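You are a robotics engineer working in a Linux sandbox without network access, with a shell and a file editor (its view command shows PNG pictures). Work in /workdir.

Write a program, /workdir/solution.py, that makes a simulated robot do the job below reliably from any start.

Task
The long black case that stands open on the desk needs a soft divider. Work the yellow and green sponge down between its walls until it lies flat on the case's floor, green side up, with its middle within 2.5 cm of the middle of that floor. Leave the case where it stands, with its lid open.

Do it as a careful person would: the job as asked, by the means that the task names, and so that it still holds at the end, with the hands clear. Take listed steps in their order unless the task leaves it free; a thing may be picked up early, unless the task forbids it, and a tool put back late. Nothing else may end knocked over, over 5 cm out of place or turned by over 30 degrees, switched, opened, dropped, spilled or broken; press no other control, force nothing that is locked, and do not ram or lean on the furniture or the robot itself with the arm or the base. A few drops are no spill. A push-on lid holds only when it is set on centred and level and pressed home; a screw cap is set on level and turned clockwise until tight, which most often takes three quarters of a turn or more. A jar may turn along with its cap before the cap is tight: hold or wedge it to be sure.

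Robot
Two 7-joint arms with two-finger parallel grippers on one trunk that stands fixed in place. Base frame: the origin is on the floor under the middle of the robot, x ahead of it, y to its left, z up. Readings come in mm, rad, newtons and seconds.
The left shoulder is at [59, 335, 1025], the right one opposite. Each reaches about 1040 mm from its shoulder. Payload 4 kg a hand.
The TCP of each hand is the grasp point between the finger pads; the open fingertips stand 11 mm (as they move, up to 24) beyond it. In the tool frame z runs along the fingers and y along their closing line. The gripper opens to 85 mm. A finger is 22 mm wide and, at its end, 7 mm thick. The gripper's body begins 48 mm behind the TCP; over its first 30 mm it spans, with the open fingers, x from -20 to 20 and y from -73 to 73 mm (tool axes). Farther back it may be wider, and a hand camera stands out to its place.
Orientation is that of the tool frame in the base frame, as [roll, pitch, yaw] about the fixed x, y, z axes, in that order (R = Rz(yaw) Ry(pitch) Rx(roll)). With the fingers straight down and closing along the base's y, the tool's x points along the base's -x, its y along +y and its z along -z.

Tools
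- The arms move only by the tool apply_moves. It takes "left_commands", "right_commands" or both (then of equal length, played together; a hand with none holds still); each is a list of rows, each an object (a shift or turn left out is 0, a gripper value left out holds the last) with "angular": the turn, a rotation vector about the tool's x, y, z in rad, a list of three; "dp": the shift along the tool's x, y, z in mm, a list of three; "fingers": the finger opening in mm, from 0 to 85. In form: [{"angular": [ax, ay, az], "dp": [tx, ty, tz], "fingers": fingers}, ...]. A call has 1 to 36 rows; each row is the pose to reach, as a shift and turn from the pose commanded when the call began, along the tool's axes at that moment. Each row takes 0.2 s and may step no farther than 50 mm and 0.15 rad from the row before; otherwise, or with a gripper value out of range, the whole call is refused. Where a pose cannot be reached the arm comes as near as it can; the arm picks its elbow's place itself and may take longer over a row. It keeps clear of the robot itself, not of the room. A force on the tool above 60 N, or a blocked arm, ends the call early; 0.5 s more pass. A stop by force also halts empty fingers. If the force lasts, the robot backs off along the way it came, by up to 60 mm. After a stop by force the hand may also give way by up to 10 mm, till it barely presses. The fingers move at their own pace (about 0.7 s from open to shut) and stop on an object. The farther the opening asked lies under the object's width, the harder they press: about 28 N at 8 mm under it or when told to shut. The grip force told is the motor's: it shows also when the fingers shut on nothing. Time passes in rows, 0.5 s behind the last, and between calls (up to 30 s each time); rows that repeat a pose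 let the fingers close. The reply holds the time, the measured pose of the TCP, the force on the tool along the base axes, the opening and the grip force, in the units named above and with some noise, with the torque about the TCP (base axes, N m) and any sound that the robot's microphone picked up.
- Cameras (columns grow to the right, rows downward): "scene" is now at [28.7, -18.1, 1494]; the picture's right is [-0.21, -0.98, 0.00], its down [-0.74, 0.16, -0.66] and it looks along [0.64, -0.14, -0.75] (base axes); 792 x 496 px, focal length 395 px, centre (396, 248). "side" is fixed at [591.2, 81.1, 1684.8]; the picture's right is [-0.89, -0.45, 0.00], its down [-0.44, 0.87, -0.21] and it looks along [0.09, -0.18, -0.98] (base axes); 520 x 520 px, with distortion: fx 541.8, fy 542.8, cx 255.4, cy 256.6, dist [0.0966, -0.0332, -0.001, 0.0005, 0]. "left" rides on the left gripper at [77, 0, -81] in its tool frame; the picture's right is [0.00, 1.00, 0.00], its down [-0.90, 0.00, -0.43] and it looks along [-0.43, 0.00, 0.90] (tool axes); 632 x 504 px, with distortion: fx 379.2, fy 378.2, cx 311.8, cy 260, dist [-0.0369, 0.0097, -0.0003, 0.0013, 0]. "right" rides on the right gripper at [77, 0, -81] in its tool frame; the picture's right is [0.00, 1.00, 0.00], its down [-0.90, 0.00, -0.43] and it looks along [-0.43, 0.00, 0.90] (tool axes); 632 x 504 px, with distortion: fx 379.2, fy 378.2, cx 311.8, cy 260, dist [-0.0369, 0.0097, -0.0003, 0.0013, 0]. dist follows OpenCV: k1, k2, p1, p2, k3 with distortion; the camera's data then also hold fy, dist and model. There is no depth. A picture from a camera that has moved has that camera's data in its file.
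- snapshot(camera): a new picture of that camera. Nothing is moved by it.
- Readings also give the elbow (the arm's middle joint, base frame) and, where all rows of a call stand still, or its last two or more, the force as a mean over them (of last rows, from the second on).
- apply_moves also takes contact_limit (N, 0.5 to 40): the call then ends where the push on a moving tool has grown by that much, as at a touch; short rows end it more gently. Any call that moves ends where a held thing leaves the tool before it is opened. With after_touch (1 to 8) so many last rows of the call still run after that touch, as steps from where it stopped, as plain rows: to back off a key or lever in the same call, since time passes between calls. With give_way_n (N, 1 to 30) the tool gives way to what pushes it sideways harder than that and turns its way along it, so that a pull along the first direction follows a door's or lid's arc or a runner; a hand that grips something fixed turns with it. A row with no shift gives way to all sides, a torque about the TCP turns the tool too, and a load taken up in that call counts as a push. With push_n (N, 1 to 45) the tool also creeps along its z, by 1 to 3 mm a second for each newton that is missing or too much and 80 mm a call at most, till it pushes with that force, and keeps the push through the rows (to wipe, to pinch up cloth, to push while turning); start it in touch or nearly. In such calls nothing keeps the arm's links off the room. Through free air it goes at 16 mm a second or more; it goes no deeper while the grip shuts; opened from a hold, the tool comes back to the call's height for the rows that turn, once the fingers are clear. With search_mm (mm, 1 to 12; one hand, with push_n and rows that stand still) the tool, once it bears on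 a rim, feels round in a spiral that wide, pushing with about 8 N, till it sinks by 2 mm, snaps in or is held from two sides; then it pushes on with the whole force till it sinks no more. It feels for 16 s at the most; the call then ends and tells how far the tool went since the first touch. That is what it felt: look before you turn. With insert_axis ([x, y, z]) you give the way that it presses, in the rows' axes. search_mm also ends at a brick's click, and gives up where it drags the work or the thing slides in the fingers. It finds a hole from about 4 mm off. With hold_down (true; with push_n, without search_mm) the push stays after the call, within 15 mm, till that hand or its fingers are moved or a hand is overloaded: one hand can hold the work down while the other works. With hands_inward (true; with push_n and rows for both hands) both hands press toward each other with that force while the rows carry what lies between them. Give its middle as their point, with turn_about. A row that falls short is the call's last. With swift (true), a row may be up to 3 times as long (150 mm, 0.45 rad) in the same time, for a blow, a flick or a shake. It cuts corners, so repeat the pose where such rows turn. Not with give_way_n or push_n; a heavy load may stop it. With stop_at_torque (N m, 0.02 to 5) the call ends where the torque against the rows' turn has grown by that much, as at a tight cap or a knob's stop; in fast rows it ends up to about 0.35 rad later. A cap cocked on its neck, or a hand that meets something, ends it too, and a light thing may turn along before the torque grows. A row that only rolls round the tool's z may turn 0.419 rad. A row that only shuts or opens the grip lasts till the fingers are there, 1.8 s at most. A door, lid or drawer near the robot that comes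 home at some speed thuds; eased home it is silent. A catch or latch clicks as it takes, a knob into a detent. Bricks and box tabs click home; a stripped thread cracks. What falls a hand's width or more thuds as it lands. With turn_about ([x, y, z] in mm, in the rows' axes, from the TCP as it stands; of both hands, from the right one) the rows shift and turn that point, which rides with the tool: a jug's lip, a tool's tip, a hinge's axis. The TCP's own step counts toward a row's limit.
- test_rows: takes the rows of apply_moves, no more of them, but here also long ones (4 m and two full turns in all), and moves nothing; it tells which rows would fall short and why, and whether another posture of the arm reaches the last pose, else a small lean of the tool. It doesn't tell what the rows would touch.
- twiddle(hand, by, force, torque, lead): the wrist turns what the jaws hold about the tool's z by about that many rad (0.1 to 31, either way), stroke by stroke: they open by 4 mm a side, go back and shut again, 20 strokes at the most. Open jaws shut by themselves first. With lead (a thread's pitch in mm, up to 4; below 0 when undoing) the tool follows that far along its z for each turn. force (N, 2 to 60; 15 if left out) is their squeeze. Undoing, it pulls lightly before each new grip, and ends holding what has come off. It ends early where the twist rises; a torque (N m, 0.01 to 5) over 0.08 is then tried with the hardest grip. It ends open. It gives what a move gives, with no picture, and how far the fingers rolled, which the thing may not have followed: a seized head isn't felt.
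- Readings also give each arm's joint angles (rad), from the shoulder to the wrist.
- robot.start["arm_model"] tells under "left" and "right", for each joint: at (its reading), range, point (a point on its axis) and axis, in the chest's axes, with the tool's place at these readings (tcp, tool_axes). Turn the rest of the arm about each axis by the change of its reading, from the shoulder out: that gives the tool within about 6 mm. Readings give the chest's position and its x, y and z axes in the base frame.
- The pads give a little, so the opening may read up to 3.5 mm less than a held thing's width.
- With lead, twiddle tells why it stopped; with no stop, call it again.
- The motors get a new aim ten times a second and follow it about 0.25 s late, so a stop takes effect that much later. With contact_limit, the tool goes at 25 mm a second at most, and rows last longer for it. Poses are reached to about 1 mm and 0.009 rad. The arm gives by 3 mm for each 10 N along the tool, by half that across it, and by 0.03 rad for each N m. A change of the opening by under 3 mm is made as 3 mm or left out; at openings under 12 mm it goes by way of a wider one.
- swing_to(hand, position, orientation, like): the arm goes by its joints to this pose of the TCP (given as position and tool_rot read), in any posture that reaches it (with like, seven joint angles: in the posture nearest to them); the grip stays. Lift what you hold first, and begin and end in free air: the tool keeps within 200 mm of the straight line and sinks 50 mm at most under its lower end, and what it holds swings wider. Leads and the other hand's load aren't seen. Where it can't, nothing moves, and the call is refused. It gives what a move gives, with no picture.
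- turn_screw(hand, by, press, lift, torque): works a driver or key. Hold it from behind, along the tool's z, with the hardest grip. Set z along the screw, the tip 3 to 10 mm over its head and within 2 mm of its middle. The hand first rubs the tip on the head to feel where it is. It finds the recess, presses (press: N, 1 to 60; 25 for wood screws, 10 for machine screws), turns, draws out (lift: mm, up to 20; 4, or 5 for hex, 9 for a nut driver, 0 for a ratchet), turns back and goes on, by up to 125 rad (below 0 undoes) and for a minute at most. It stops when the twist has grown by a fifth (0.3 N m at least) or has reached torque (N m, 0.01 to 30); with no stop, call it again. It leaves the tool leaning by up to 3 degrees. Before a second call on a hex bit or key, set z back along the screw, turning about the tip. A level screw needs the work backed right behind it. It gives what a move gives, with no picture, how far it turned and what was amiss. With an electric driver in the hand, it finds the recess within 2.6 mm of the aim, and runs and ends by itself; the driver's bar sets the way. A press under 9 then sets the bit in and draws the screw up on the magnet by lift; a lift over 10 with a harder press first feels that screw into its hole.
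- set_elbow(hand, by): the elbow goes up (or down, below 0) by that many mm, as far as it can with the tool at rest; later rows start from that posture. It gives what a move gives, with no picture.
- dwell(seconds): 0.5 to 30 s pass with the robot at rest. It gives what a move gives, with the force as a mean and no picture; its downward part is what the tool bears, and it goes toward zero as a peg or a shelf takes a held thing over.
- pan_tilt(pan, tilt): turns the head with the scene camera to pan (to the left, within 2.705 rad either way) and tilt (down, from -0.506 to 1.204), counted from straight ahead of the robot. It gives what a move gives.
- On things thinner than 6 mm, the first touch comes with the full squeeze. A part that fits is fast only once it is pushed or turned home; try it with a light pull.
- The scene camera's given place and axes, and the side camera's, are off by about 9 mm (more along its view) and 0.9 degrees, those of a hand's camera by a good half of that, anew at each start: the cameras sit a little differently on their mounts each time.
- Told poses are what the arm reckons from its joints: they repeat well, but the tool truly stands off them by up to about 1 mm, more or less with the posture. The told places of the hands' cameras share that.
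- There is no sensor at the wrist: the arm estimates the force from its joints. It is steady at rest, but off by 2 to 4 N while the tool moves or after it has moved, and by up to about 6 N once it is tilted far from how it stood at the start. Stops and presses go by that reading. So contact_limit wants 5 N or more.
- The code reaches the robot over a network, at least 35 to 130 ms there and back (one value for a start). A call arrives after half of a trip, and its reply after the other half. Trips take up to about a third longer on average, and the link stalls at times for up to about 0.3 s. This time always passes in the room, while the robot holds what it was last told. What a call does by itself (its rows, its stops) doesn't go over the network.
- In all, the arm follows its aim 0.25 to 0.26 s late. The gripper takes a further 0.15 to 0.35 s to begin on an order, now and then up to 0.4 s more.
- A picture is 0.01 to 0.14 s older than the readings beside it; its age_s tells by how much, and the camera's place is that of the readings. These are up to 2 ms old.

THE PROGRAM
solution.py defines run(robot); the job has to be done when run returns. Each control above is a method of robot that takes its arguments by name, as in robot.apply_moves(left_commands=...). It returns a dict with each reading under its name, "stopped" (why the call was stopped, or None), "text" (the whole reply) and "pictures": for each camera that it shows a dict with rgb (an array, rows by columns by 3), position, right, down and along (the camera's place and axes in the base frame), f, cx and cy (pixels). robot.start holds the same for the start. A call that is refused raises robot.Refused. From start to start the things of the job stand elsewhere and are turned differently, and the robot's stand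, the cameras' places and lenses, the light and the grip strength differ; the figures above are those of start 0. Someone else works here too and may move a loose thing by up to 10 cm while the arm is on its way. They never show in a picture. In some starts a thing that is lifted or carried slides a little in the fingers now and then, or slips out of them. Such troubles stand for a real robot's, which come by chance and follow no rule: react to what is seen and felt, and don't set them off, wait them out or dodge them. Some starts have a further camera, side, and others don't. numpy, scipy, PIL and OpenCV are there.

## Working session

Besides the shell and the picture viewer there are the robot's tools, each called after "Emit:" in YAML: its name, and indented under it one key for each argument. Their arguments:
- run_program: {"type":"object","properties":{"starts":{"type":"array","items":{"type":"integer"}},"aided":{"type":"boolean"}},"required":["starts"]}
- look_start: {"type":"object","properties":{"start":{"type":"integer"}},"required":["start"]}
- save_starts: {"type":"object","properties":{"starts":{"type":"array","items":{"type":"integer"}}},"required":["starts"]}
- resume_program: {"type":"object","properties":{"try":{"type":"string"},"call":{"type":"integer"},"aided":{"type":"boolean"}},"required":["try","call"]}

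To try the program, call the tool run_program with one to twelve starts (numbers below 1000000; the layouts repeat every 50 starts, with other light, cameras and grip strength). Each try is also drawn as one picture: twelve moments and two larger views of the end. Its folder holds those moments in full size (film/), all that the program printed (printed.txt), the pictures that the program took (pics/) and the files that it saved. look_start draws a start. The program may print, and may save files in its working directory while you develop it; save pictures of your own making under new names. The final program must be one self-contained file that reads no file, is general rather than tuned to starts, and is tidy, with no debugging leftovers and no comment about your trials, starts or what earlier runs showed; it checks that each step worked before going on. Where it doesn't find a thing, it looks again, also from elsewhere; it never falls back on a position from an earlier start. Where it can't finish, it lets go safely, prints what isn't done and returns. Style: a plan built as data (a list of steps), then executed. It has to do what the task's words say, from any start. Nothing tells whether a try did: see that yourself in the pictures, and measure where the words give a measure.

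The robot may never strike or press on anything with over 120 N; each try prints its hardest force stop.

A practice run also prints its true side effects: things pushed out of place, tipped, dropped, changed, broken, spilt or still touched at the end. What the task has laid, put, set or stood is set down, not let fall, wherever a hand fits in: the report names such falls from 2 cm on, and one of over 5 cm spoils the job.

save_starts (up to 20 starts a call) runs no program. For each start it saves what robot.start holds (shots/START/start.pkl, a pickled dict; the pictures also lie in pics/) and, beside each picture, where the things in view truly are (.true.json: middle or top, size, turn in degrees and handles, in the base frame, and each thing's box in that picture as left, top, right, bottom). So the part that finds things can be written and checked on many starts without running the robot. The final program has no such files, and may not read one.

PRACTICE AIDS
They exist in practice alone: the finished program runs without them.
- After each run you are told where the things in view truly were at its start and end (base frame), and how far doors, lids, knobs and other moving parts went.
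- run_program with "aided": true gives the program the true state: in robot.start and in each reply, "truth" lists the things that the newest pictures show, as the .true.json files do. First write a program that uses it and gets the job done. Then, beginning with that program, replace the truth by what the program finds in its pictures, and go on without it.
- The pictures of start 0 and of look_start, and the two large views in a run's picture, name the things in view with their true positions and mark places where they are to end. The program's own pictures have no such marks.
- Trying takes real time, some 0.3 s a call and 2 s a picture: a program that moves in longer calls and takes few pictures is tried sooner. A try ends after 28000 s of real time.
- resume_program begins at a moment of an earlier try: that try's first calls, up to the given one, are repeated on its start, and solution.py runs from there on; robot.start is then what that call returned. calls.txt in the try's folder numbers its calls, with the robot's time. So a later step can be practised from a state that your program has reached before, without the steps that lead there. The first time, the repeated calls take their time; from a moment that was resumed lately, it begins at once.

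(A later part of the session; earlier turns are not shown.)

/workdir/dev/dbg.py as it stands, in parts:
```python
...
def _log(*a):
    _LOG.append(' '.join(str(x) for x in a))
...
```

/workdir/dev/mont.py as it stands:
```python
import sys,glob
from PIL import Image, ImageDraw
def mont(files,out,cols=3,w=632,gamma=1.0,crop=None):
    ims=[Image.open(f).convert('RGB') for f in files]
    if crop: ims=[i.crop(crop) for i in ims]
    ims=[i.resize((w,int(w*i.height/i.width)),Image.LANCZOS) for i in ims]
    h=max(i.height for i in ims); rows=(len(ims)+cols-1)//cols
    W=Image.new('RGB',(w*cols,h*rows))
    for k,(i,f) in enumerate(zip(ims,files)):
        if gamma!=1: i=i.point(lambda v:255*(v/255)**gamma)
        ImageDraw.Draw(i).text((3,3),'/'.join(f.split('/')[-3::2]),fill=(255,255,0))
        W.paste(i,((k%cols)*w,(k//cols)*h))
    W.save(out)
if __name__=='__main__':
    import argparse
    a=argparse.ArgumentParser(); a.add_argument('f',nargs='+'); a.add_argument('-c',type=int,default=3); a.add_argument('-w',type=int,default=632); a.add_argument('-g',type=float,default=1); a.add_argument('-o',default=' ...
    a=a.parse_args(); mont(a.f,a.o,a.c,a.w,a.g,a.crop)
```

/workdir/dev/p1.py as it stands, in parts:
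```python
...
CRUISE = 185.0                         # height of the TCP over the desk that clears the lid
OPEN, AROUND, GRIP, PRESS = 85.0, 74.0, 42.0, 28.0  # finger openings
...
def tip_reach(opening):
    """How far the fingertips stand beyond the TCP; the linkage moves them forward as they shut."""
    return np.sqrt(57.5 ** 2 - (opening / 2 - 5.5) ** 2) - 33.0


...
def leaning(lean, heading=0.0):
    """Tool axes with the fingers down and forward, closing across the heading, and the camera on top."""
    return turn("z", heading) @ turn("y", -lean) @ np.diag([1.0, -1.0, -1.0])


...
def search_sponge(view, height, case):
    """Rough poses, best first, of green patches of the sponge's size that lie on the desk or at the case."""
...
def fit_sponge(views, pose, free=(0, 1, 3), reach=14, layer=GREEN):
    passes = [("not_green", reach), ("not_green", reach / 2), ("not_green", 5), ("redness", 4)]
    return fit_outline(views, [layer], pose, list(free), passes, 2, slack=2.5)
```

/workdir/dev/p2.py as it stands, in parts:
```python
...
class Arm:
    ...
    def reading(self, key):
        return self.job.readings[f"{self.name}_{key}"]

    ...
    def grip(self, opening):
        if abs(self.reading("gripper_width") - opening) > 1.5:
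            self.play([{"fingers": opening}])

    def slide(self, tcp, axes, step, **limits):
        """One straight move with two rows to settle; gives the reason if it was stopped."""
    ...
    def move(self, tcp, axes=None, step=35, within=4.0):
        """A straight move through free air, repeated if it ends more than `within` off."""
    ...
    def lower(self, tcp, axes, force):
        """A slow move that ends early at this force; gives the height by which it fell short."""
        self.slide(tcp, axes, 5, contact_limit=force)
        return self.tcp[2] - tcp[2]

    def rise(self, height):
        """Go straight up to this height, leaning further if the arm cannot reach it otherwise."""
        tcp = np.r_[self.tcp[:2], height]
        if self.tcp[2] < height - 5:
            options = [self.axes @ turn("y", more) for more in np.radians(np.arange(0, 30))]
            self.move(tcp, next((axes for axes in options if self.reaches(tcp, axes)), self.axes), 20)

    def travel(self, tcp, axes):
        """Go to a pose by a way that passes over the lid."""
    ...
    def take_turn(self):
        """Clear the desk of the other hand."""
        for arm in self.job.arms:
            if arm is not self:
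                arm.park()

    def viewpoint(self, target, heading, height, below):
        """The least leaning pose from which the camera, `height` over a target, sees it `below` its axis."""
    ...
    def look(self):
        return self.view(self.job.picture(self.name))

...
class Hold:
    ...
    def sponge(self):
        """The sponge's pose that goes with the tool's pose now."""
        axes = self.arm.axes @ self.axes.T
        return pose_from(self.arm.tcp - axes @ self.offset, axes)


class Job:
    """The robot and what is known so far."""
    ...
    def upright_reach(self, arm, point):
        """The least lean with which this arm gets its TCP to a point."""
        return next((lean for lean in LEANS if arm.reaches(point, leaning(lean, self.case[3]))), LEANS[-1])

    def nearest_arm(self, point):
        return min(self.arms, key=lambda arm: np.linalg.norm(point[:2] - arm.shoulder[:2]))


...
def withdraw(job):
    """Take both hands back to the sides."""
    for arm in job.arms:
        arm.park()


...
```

Emit:
run_program:
  starts: [0,3]
  aided: true

```text
start 0: the program ran to its end; ended at 123 s after 77 calls; force stops 0; side effects: none; picture: runs/021_start0/film.png
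truly, at the start (base frame, mm): sponge middle [848.0, 89.0, 766.0]; microphone case inside top [800.0, -100.0, 755.0], turned -90.0 degrees; microphone case middle [800.0, -100.0, 776.0], turned -90.0 degrees
truly, at the end (base frame, mm): sponge middle [800.0, -100.0, 772.0]; microphone case inside top [800.0, -100.0, 755.0], turned -90.0 degrees
truly, parts that move: microphone case lid turns from 0 (shut) to 115 (open) degrees: 115 at the start, 115 to 115 on the way, 115 at the end; tape stop key slides from 0 (shut) to 4 (open) mm: -0 at the start, -0 to -0 on the way, -0 at the end
ready: the left hand could not swing round: injected
ready: the right hand could not swing round: injected
The sponge lies flat across the case, 2 mm from the middle of its floor.

start 3: the program ran to its end; ended at 126 s after 80 calls; force stops 0; side effects: none; picture: runs/021_start3/film.png
truly, at the start (base frame, mm): sponge middle [763.0, 197.0, 766.0]; microphone case inside top [800.0, -50.0, 755.0], turned -90.0 degrees; microphone case middle [800.0, -50.0, 776.0], turned -90.0 degrees; microphone case lid middle [875.0, -50.0, 848.0], turned to 115.0 degrees (shut 0.0, open 115.0)
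truly, at the end (base frame, mm): sponge middle [798.0, -49.0, 771.0]; microphone case inside top [798.0, -50.0, 755.0], turned -90.0 degrees
truly, parts that move: microphone case lid turns from 0 (shut) to 115 (open) degrees: 115 at the start, 115 to 115 on the way, 115 at the end; tape stop key slides from 0 (shut) to 4 (open) mm: -0 at the start, -0 to -0 on the way, -0 at the end; tape play key slides from 0 (shut) to 4 (open) mm: -0 at the start, -0 to -0 on the way, -0 at the end
ready: the left hand could not swing round: injected
ready: the right hand could not swing round: injected
The sponge lies flat across the case, 3 mm from the middle of its floor.
```

```bash
cd /workdir && grep q7 runs/021_start0/log.txt | head -3; grep -B1 -A1 "TRUE sponge" runs/021_start0/log.txt | tail -12; cat dev/p1.py dev/p2.py > solution.py && python -c "import solution; print('ok')" && grep -n -i -E "truth|debug|open\(|trial|start [0-9]|run [0-9]|layout|TODO" solution.py; awk '{ if (length($0)>115) print FNR": "length($0)}' solution.py; cp solution.py dev/final_candidate.py
```

```text
q7 2.072 2.342
q7 0.182 1.735
q7 -0.576 0.178
    TRUE case [800.0, -100.0, 755.0] -90.0
--
    case_has_left False
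    TRUE sponge [800.0, -100.0, 780.0] 800.0
    TRUE case [800.0, -100.0, 755.0] -90.0
--
    fit_sponge [800.7 -99.6 789.5  -1.   -1.7   1.   95.5] 0.94 624
    TRUE sponge [800.0, -100.0, 772.0] 788.0
    TRUE case [800.0, -100.0, 755.0] -90.0
withdraw t=119
    TRUE sponge [800.0, -100.0, 772.0] 788.0
    TRUE case [800.0, -100.0, 755.0] -90.0
ok
```

Emit:
run_program:
  starts: [20,21,22,23,24,25,26,27,28,29,30,31]

```text
start 20: the program ran to its end; ended at 127 s after 77 calls; force stops 0; side effects: none; picture: runs/022_start20/film.png
truly, at the start (base frame, mm): sponge middle [863.0, 173.0, 766.0]; microphone case inside top [850.0, -50.0, 755.0], turned -90.0 degrees
truly, at the end (base frame, mm): sponge middle [849.0, -49.0, 771.0]; microphone case inside top [849.0, -50.0, 755.0], turned -90.0 degrees
truly, parts that move: microphone case lid turns from 0 (shut) to 115 (open) degrees: 115 at the start, 115 to 115 on the way, 115 at the end; tape stop key slides from 0 (shut) to 4 (open) mm: -0 at the start, -0 to -0 on the way, -0 at the end; tape play key slides from 0 (shut) to 4 (open) mm: -0 at the start, -0 to -0 on the way, -0 at the end; tape rewind key slides from 0 (shut) to 4 (open) mm: -0 at the start, -0 to -0 on the way, -0 at the end
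The sponge lies flat across the case, 3 mm from the middle of its floor.

start 21: the program ran to its end; ended at 107 s after 69 calls; force stops 0; side effects: none; picture: runs/022_start21/film.png
truly, at the start (base frame, mm): sponge middle [779.0, 100.0, 766.0]; microphone case inside top [800.0, -150.0, 755.0], turned -90.0 degrees; microphone case middle [800.0, -150.0, 776.0], turned -90.0 degrees; microphone case lid middle [875.0, -150.0, 848.0], turned to 115.0 degrees (shut 0.0, open 115.0)
truly, at the end (base frame, mm): sponge middle [798.0, -149.0, 771.0]; microphone case inside top [798.0, -150.0, 755.0], turned -90.0 degrees; microphone case middle [798.0, -150.0, 776.0], turned -90.0 degrees; microphone case lid middle [872.0, -150.0, 848.0], turned to 115.0 degrees (shut 0.0, open 115.0)
truly, parts that move: microphone case lid turns from 0 (shut) to 115 (open) degrees: 115 at the start, 115 to 115 on the way, 115 at the end; tape stop key slides from 0 (shut) to 4 (open) mm: -0 at the start, -0 to -0 on the way, -0 at the end; tape play key slides from 0 (shut) to 4 (open) mm: -0 at the start, -0 to -0 on the way, -0 at the end
The sponge lies flat across the case, 3 mm from the middle of its floor.

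start 22: the program ran to its end; ended at 121 s after 77 calls; force stops 0; side effects: none; picture: runs/022_start22/film.png
truly, at the start (base frame, mm): sponge middle [755.0, 85.0, 766.0]; microphone case inside top [800.0, -150.0, 755.0], turned -90.0 degrees
truly, at the end (base frame, mm): sponge middle [798.0, -149.0, 771.0]; microphone case inside top [798.0, -150.0, 755.0], turned -90.0 degrees; microphone case middle [798.0, -150.0, 776.0], turned -90.0 degrees; microphone case lid middle [872.0, -150.0, 848.0], turned to 115.0 degrees (shut 0.0, open 115.0)
truly, parts that move: microphone case lid turns from 0 (shut) to 115 (open) degrees: 115 at the start, 115 to 115 on the way, 115 at the end; headphone level knob turns from 0 (shut) to 270 (open) degrees: 0 at the start, 0 to 0 on the way, 0 at the end; lead test button slides from 0 (shut) to 2 (open) mm: -0 at the start, -0 to -0 on the way, -0 at the end; desktop rack power switch turns from -12 (shut) to 12 (open) degrees: 12 at the start, 12 to 12 on the way, 12 at the end; tape stop key slides from 0 (shut) to 4 (open) mm: -0 at the start, -0 to -0 on the way, -0 at the end; tape play key slides from 0 (shut) to 4 (open) mm: -0 at the start, -0 to -0 on the way, -0 at the end
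The sponge lies flat across the case, 4 mm from the middle of its floor.

start 23: the program ran to its end; ended at 134 s after 81 calls; force stops 0; side effects: none; picture: runs/022_start23/film.png
truly, at the start (base frame, mm): sponge middle [854.0, 101.0, 766.0]; microphone case inside top [850.0, -150.0, 755.0], turned -90.0 degrees
truly, at the end (base frame, mm): sponge middle [845.0, -149.0, 772.0]; microphone case inside top [845.0, -150.0, 755.0], turned -90.0 degrees
truly, parts that move: microphone case lid turns from 0 (shut) to 115 (open) degrees: 115 at the start, 115 to 115 on the way, 115 at the end; tape stop key slides from 0 (shut) to 4 (open) mm: -0 at the start, -0 to -0 on the way, -0 at the end; tape play key slides from 0 (shut) to 4 (open) mm: -0 at the start, -0 to -0 on the way, -0 at the end; tape rewind key slides from 0 (shut) to 4 (open) mm: -0 at the start, -0 to -0 on the way, -0 at the end
The sponge lies flat across the case, 2 mm from the middle of its floor.

start 24: the program ran to its end; ended at 158 s after 102 calls; force stops 0; side effects: none; picture: runs/022_start24/film.png
truly, at the start (base frame, mm): sponge middle [753.0, 62.0, 766.0]; microphone case inside top [800.0, -100.0, 755.0], turned -90.0 degrees; microphone case middle [800.0, -100.0, 776.0], turned -90.0 degrees
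truly, at the end (base frame, mm): sponge middle [800.0, -99.0, 771.0]; microphone case inside top [800.0, -100.0, 755.0], turned -90.0 degrees
truly, parts that move: microphone case lid turns from 0 (shut) to 115 (open) degrees: 115 at the start, 115 to 115 on the way, 115 at the end
The sponge lies flat across the case, 3 mm from the middle of its floor.

start 25: the program ran to its end; ended at 119 s after 73 calls; force stops 0; side effects: none; picture: runs/022_start25/film.png
truly, at the start (base frame, mm): sponge middle [766.0, 158.0, 766.0]; microphone case inside top [800.0, -50.0, 755.0], turned -90.0 degrees; microphone case middle [800.0, -50.0, 776.0], turned -90.0 degrees; microphone case lid middle [875.0, -50.0, 848.0], turned to 115.0 degrees (shut 0.0, open 115.0)
truly, at the end (base frame, mm): sponge middle [798.0, -48.0, 771.0]; microphone case inside top [798.0, -50.0, 755.0], turned -90.0 degrees
truly, parts that move: microphone case lid turns from 0 (shut) to 115 (open) degrees: 115 at the start, 115 to 115 on the way, 115 at the end; lead test button slides from 0 (shut) to 2 (open) mm: -0 at the start, -0 to -0 on the way, -0 at the end; tape stop key slides from 0 (shut) to 4 (open) mm: -0 at the start, -0 to -0 on the way, -0 at the end
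The sponge lies flat across the case, 3 mm from the middle of its floor.

start 26: the program ran to its end; ended at 110 s after 70 calls; force stops 0; side effects: none; picture: runs/022_start26/film.png
truly, at the start (base frame, mm): sponge middle [819.0, 32.0, 766.0]; microphone case inside top [800.0, -150.0, 755.0], turned -90.0 degrees; microphone case middle [800.0, -150.0, 776.0], turned -90.0 degrees; microphone case lid middle [875.0, -150.0, 848.0], turned to 115.0 degrees (shut 0.0, open 115.0)
truly, at the end (base frame, mm): sponge middle [797.0, -148.0, 771.0]; microphone case inside top [797.0, -150.0, 755.0], turned -90.0 degrees; microphone case middle [797.0, -150.0, 776.0], turned -90.0 degrees; microphone case lid middle [872.0, -150.0, 848.0], turned to 115.0 degrees (shut 0.0, open 115.0)
truly, parts that move: microphone case lid turns from 0 (shut) to 115 (open) degrees: 115 at the start, 115 to 115 on the way, 115 at the end; tape stop key slides from 0 (shut) to 4 (open) mm: -0 at the start, -0 to -0 on the way, -0 at the end; tape play key slides from 0 (shut) to 4 (open) mm: -0 at the start, -0 to -0 on the way, -0 at the end
The sponge lies flat across the case, 3 mm from the middle of its floor.

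start 27: the program ran to its end; ended at 109 s after 70 calls; force stops 0; side effects: none; picture: runs/022_start27/film.png
truly, at the start (base frame, mm): sponge middle [822.0, 79.0, 766.0]; microphone case inside top [800.0, -150.0, 755.0], turned -90.0 degrees; microphone case middle [800.0, -150.0, 776.0], turned -90.0 degrees; microphone case lid middle [875.0, -150.0, 848.0], turned to 115.0 degrees (shut 0.0, open 115.0)
truly, at the end (base frame, mm): sponge middle [800.0, -150.0, 772.0]; microphone case inside top [800.0, -150.0, 755.0], turned -90.0 degrees; microphone case middle [800.0, -150.0, 776.0], turned -90.0 degrees; microphone case lid middle [875.0, -150.0, 848.0], turned to 115.0 degrees (shut 0.0, open 115.0)
truly, parts that move: microphone case lid turns from 0 (shut) to 115 (open) degrees: 115 at the start, 115 to 115 on the way, 115 at the end; tape stop key slides from 0 (shut) to 4 (open) mm: -0 at the start, -0 to -0 on the way, -0 at the end; tape play key slides from 0 (shut) to 4 (open) mm: -0 at the start, -0 to -0 on the way, -0 at the end; tape rewind key slides from 0 (shut) to 4 (open) mm: -0 at the start, -0 to -0 on the way, -0 at the end
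The sponge lies flat across the case, 2 mm from the middle of its floor.

start 28: the program ran to its end; ended at 40 s after 19 calls; force stops 0; side effects: none; picture: runs/022_start28/film.png
truly, at the start (base frame, mm): sponge middle [743.0, 57.0, 766.0]; microphone case inside top [750.0, -100.0, 755.0], turned -90.0 degrees
truly, at the end (base frame, mm): sponge middle [743.0, 57.0, 766.0]; microphone case inside top [750.0, -100.0, 755.0], turned -90.0 degrees; microphone case middle [750.0, -100.0, 776.0], turned -90.0 degrees; microphone case lid middle [825.0, -100.0, 848.0], turned to 115.0 degrees (shut 0.0, open 115.0)
truly, parts that move: microphone case lid turns from 0 (shut) to 115 (open) degrees: 115 at the start, 115 to 115 on the way, 115 at the end
restage: no hand can take the sponge where it lies
Not done: the sponge has not been seen seated with the hands clear. Stopped at 'restage'.

start 29: the program ran to its end; ended at 129 s after 83 calls; force stops 0; side effects: none; picture: runs/022_start29/film.png
truly, at the start (base frame, mm): sponge middle [826.0, 168.0, 766.0]; microphone case inside top [800.0, -50.0, 755.0], turned -90.0 degrees; microphone case middle [800.0, -50.0, 776.0], turned -90.0 degrees
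truly, at the end (base frame, mm): sponge middle [797.0, -50.0, 771.0]; microphone case inside top [797.0, -50.0, 755.0], turned -90.0 degrees
truly, parts that move: microphone case lid turns from 0 (shut) to 115 (open) degrees: 115 at the start, 115 to 115 on the way, 115 at the end; tape stop key slides from 0 (shut) to 4 (open) mm: -0 at the start, -0 to -0 on the way, -0 at the end; headphone level knob turns from 0 (shut) to 270 (open) degrees: 0 at the start, 0 to 0 on the way, 0 at the end
The sponge lies flat across the case, 3 mm from the middle of its floor.

start 30: the program ran to its end; ended at 152 s after 97 calls; force stops 0; side effects: none; picture: runs/022_start30/film.png
truly, at the start (base frame, mm): sponge middle [891.0, 99.0, 766.0]; microphone case inside top [850.0, -150.0, 755.0], turned -90.0 degrees
truly, at the end (base frame, mm): sponge middle [848.0, -149.0, 772.0]; microphone case inside top [848.0, -151.0, 755.0], turned -90.0 degrees
truly, parts that move: microphone case lid turns from 0 (shut) to 115 (open) degrees: 115 at the start, 115 to 115 on the way, 115 at the end; tape stop key slides from 0 (shut) to 4 (open) mm: -0 at the start, -0 to -0 on the way, -0 at the end; tape play key slides from 0 (shut) to 4 (open) mm: -0 at the start, -0 to -0 on the way, -0 at the end; tape rewind key slides from 0 (shut) to 4 (open) mm: -0 at the start, -0 to -0 on the way, -0 at the end
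The sponge lies flat across the case, 3 mm from the middle of its floor.

start 31: the program ran to its end; ended at 125 s after 77 calls; force stops 0; side effects: none; picture: runs/022_start31/film.png
truly, at the start (base frame, mm): sponge middle [896.0, 203.0, 766.0]; microphone case inside top [850.0, -50.0, 755.0], turned -90.0 degrees; microphone case middle [850.0, -50.0, 776.0], turned -90.0 degrees
truly, at the end (base frame, mm): sponge middle [848.0, -50.0, 771.0]; microphone case inside top [848.0, -50.0, 755.0], turned -90.0 degrees
truly, parts that move: microphone case lid turns from 0 (shut) to 115 (open) degrees: 115 at the start, 115 to 115 on the way, 115 at the end; tape stop key slides from 0 (shut) to 4 (open) mm: -0 at the start, -0 to -0 on the way, -0 at the end; tape play key slides from 0 (shut) to 4 (open) mm: -0 at the start, -0 to -0 on the way, -0 at the end; tape rewind key slides from 0 (shut) to 4 (open) mm: -0 at the start, -0 to -0 on the way, -0 at the end; cassette lid turns from 0 (shut) to 100 (open) degrees: -0 at the start, -0 to -0 on the way, -0 at the end
The sponge lies flat across the case, 2 mm from the middle of its floor.
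```

```bash
cd /workdir && P=runs/022_start28/pics; ls $P | grep png | tr '\n' ' '; python dev/mont.py $(ls $P/*left.png | tail -2) -c 2 -w 600 -g 0.7; cat dev/t8.py; cat runs/022_start28/calls.txt | tail -8
```

```text
000_left.png 000_right.png 000_scene.png 000_side.png 006_scene.png 009_left.png 011_left.png 013_left.png 016_left.png 019_left.png 023_left.png import sys,pickle,time,types; sys.path.insert(0,'dev'); sys.path.insert(0,'.')
from t6 import pic,truth
exec(open('dev/p1.py').read()+open('dev/p2.py').read())
np.set_printoptions(precision=0,suppress=True)
def mk(run):
    n=int(run.split('start')[1]); st=pickle.load(open('shots/%d/start.pkl'%n,'rb'))
    job=Job(types.SimpleNamespace(start=st)); c,s=truth(n)
    v=View(pic('runs/%s/pics/006_scene.png'%run)); job.case=make_pose(c)
    job.overview=v,fit_case(v,job.case)[0]
    # own place painted as desk
    px=v.project(place(make_pose(s+[0,0,16]),SPONGE_SOLID*1.5)); cv2.fillConvexPoly(v.wood,cv2.convexHull(px.astype(np.int32)),1)
    return job,c,s
def plan(job,p,yaw):
    job.sponge=make_pose(p,np.radians(yaw)); t=time.time()
    d=direct_hold(job,job.sponge)
    if d: return '%s%d+%d'%(d[0].arm.name[0].upper(),round(np.degrees(d[0].lean)),d[0].offset[2])
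    try: h,s,g=staging_hold(job)
    except Setback: return '---'
    return '%s%d%s>%d'%(h.arm.name[0],round(np.degrees(h.lean)),('t' if h.opening>80 else '')+('/' if abs(h.axes[2,1])>0.1 else '')+'+%d'%h.offset[2],local(job.case,g[:3])[1])
if __name__=='__main__':
  for run in ['010_start18','010_start10','009_start0']:
    job,c,s=mk(run); print(run,c,plan(job,s+[0,0,16],0))
    for dx,yaw in ((-48,0),(0,0),(48,0),(90,0),(0,30),(0,-30),(0,60),(0,-60),(0,90)):
        t=time.time(); print('  dx %3d yaw %3d'%(dx,yaw),' '.join('%-11s'%plan(job,c+[dx,dy,32],yaw) for dy in (150,155,160,164,170,180,200,230,265,350)),'%.1fs'%(time.time()-t))
12 28.9 s snapshot
13 31.0 s apply_moves
14 32.2 s apply_moves
15 32.3 s snapshot
16 33.8 s apply_moves
17 35.8 s apply_moves
18 35.9 s snapshot
19 39.7 s apply_moves
```

View /tmp/m.png

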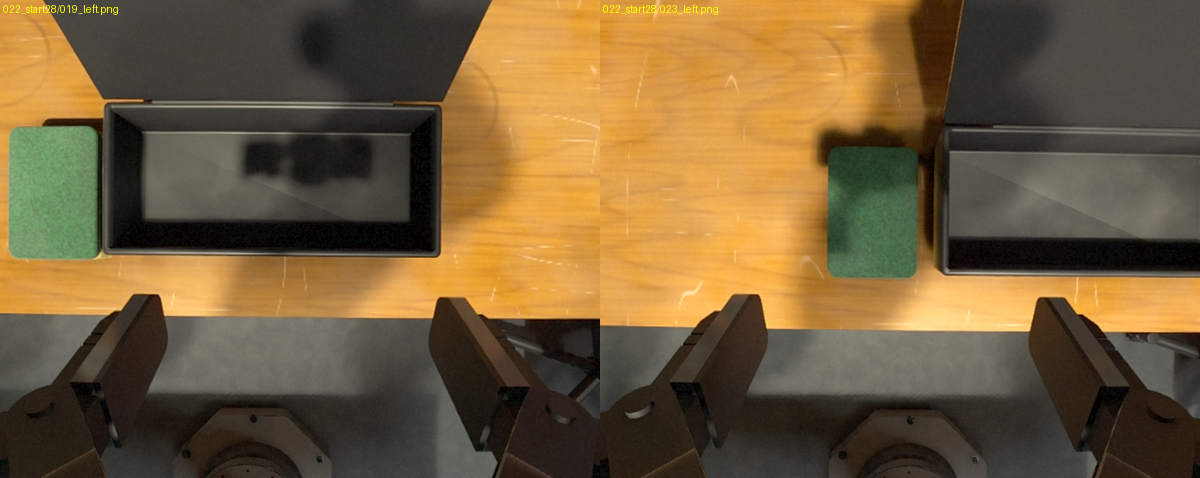

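```bash
cd /workdir && cat > dev/exp_drag.py <<'E'

def _tr(job, tag):
    r = job.robot.snapshot(camera='scene')
    out = [tag, np.round(job.nearest_arm(job.sponge).tcp,1), job.nearest_arm(job.sponge).reading('force')]
    for t in r.get('truth', []):
        if t['name'] == 'sponge': out += ['sponge', t['centre'], t['top_z'], t.get('yaw')]
    _log(*out)
def run(robot):
    job = Job(robot)
    for f in (ready, survey, measure): f(job)
    arm = job.nearest_arm(job.sponge); arm.take_turn()
    for depth, opening, sign in ((3, 28, 1), (6, 28, 1), (10, 28, -1), (6, 14, 1), (14, 28, -1)):
        lean = job.upright_reach(arm, job.sponge[:3] + [0, 0, 75])
        axes = leaning(lean, job.case[3])
        edge = axes @ [-11, 0, tip_reach(opening) - 1]
        top = job.sponge[:3] + [-8, 0, 0]
        arm.travel(top + [0, 0, 25] - edge, axes)
        arm.grip(opening)
        _log('---- depth', depth, 'opening', opening, 'sponge', job.sponge * _U)
        arm.lower(top - [0, 0, depth] - edge, axes, 20)
        _log('   pressed', arm.tcp + edge, arm.reading('force'))
        arm.slide(top + [0, sign * 45, -depth] - edge, axes, 5)
        _log('   dragged', arm.tcp + edge, arm.reading('force'))
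        arm.move(arm.tcp + [0, 0, 40], axes, step=10)
        arm.rise(job.case[2] + CRUISE)
        arm.grip(OPEN)
        arm.travel(*arm.viewpoint(job.sponge[:3], 0.0, 260, np.radians(3)))
        view = arm.look()
        old = job.sponge
        job.sponge = fit_sponge([view], search_sponge(view, job.case[2] + 32, job.case)[0])[0]
        _log('   moved', (job.sponge - old) * _U)
        open('log.txt', 'w').write('\n'.join(_LOG) + '\n')
    withdraw(job)
E
cat dev/p1.py dev/p2.py dev/dbg.py dev/exp_drag.py > solution.py && python -c "import solution; print('ok')"
```

```text
ok
```

Emit:
run_program:
  starts: [28]
  aided: true

```text
start 28: the program ran to its end; ended at 126 s after 73 calls; force stops 0; side effects: none; picture: runs/023_start28/film.png
truly, at the start (base frame, mm): sponge middle [743.0, 57.0, 766.0]; microphone case inside top [750.0, -100.0, 755.0], turned -90.0 degrees
truly, at the end (base frame, mm): sponge middle [737.0, 106.0, 766.0]; microphone case inside top [750.0, -100.0, 755.0], turned -90.0 degrees; microphone case middle [750.0, -100.0, 776.0], turned -90.0 degrees; microphone case lid middle [825.0, -100.0, 848.0], turned to 115.0 degrees (shut 0.0, open 115.0)
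truly, parts that move: microphone case lid turns from 0 (shut) to 115 (open) degrees: 115 at the start, 115 to 115 on the way, 115 at the end; tape stop key slides from 0 (shut) to 4 (open) mm: -0 at the start, -0 to -0 on the way, -0 at the end; tape play key slides from 0 (shut) to 4 (open) mm: -0 at the start, -0 to -0 on the way, -0 at the end
```

```bash
cd /workdir && cat runs/023_start28/log.txt | grep -v fit_
```

```text
    mount_shift [-0.6  6.5  3. ] 0.54
    mount_shift [-0.7  6.4  3.9] 0.77
    mount_shift [-0.9  6.   4. ] 0.83
    mount_shift [-0.6  5.9  3.8] 0.84
    mount_shift [-0.9  6.   3.7] 0.88
---- depth 3 opening 28 sponge [745.1  56.5 782.   -0.5   0.    0.   96. ]
   pressed [737.2  55.9 779.3] [1.0, 0.7, 2.2]
   dragged [736.7 101.  779.2] [1.5, 0.6, 2.3]
   moved [-0.7 45.4  0.   0.2  0.   0.   0. ]
---- depth 6 opening 28 sponge [744.4 101.8 782.   -0.3   0.    0.   96. ]
   pressed [737.1 101.4 776.8] [-0.2, 1.6, 5.0]
   dragged [736.2 145.2 776.2] [1.8, -1.6, 3.6]
   moved [-1.2 44.9  0.   0.1  0.   0.   0. ]
---- depth 10 opening 28 sponge [743.2 146.8 782.   -0.2   0.    0.   96. ]
   pressed [736.1 146.2 774.9] [0.9, 0.2, 5.3]
   dragged [736.3 105.5 772.7] [1.0, 6.2, 6.0]
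   moved [ -2.1 -42.2   0.   -0.4   0.    0.    0. ]
---- depth 6 opening 14 sponge [741.1 104.6 782.   -0.6   0.    0.   96. ]
   pressed [733.4 104.  777.6] [1.7, 0.9, 3.5]
   dragged [732.5 147.3 776. ] [0.9, -0.4, 4.3]
   moved [-0.7 43.3  0.  -0.7  0.   0.   0. ]
---- depth 14 opening 28 sponge [740.5 147.9 782.   -1.3   0.    0.   96. ]
   pressed [733.8 147.5 772.8] [0.9, 1.5, 7.9]
   dragged [734.2 107.9 769. ] [-1.4, 7.1, 8.0]
   moved [ -2.5 -42.    0.    0.2   0.    0.    0. ]
```

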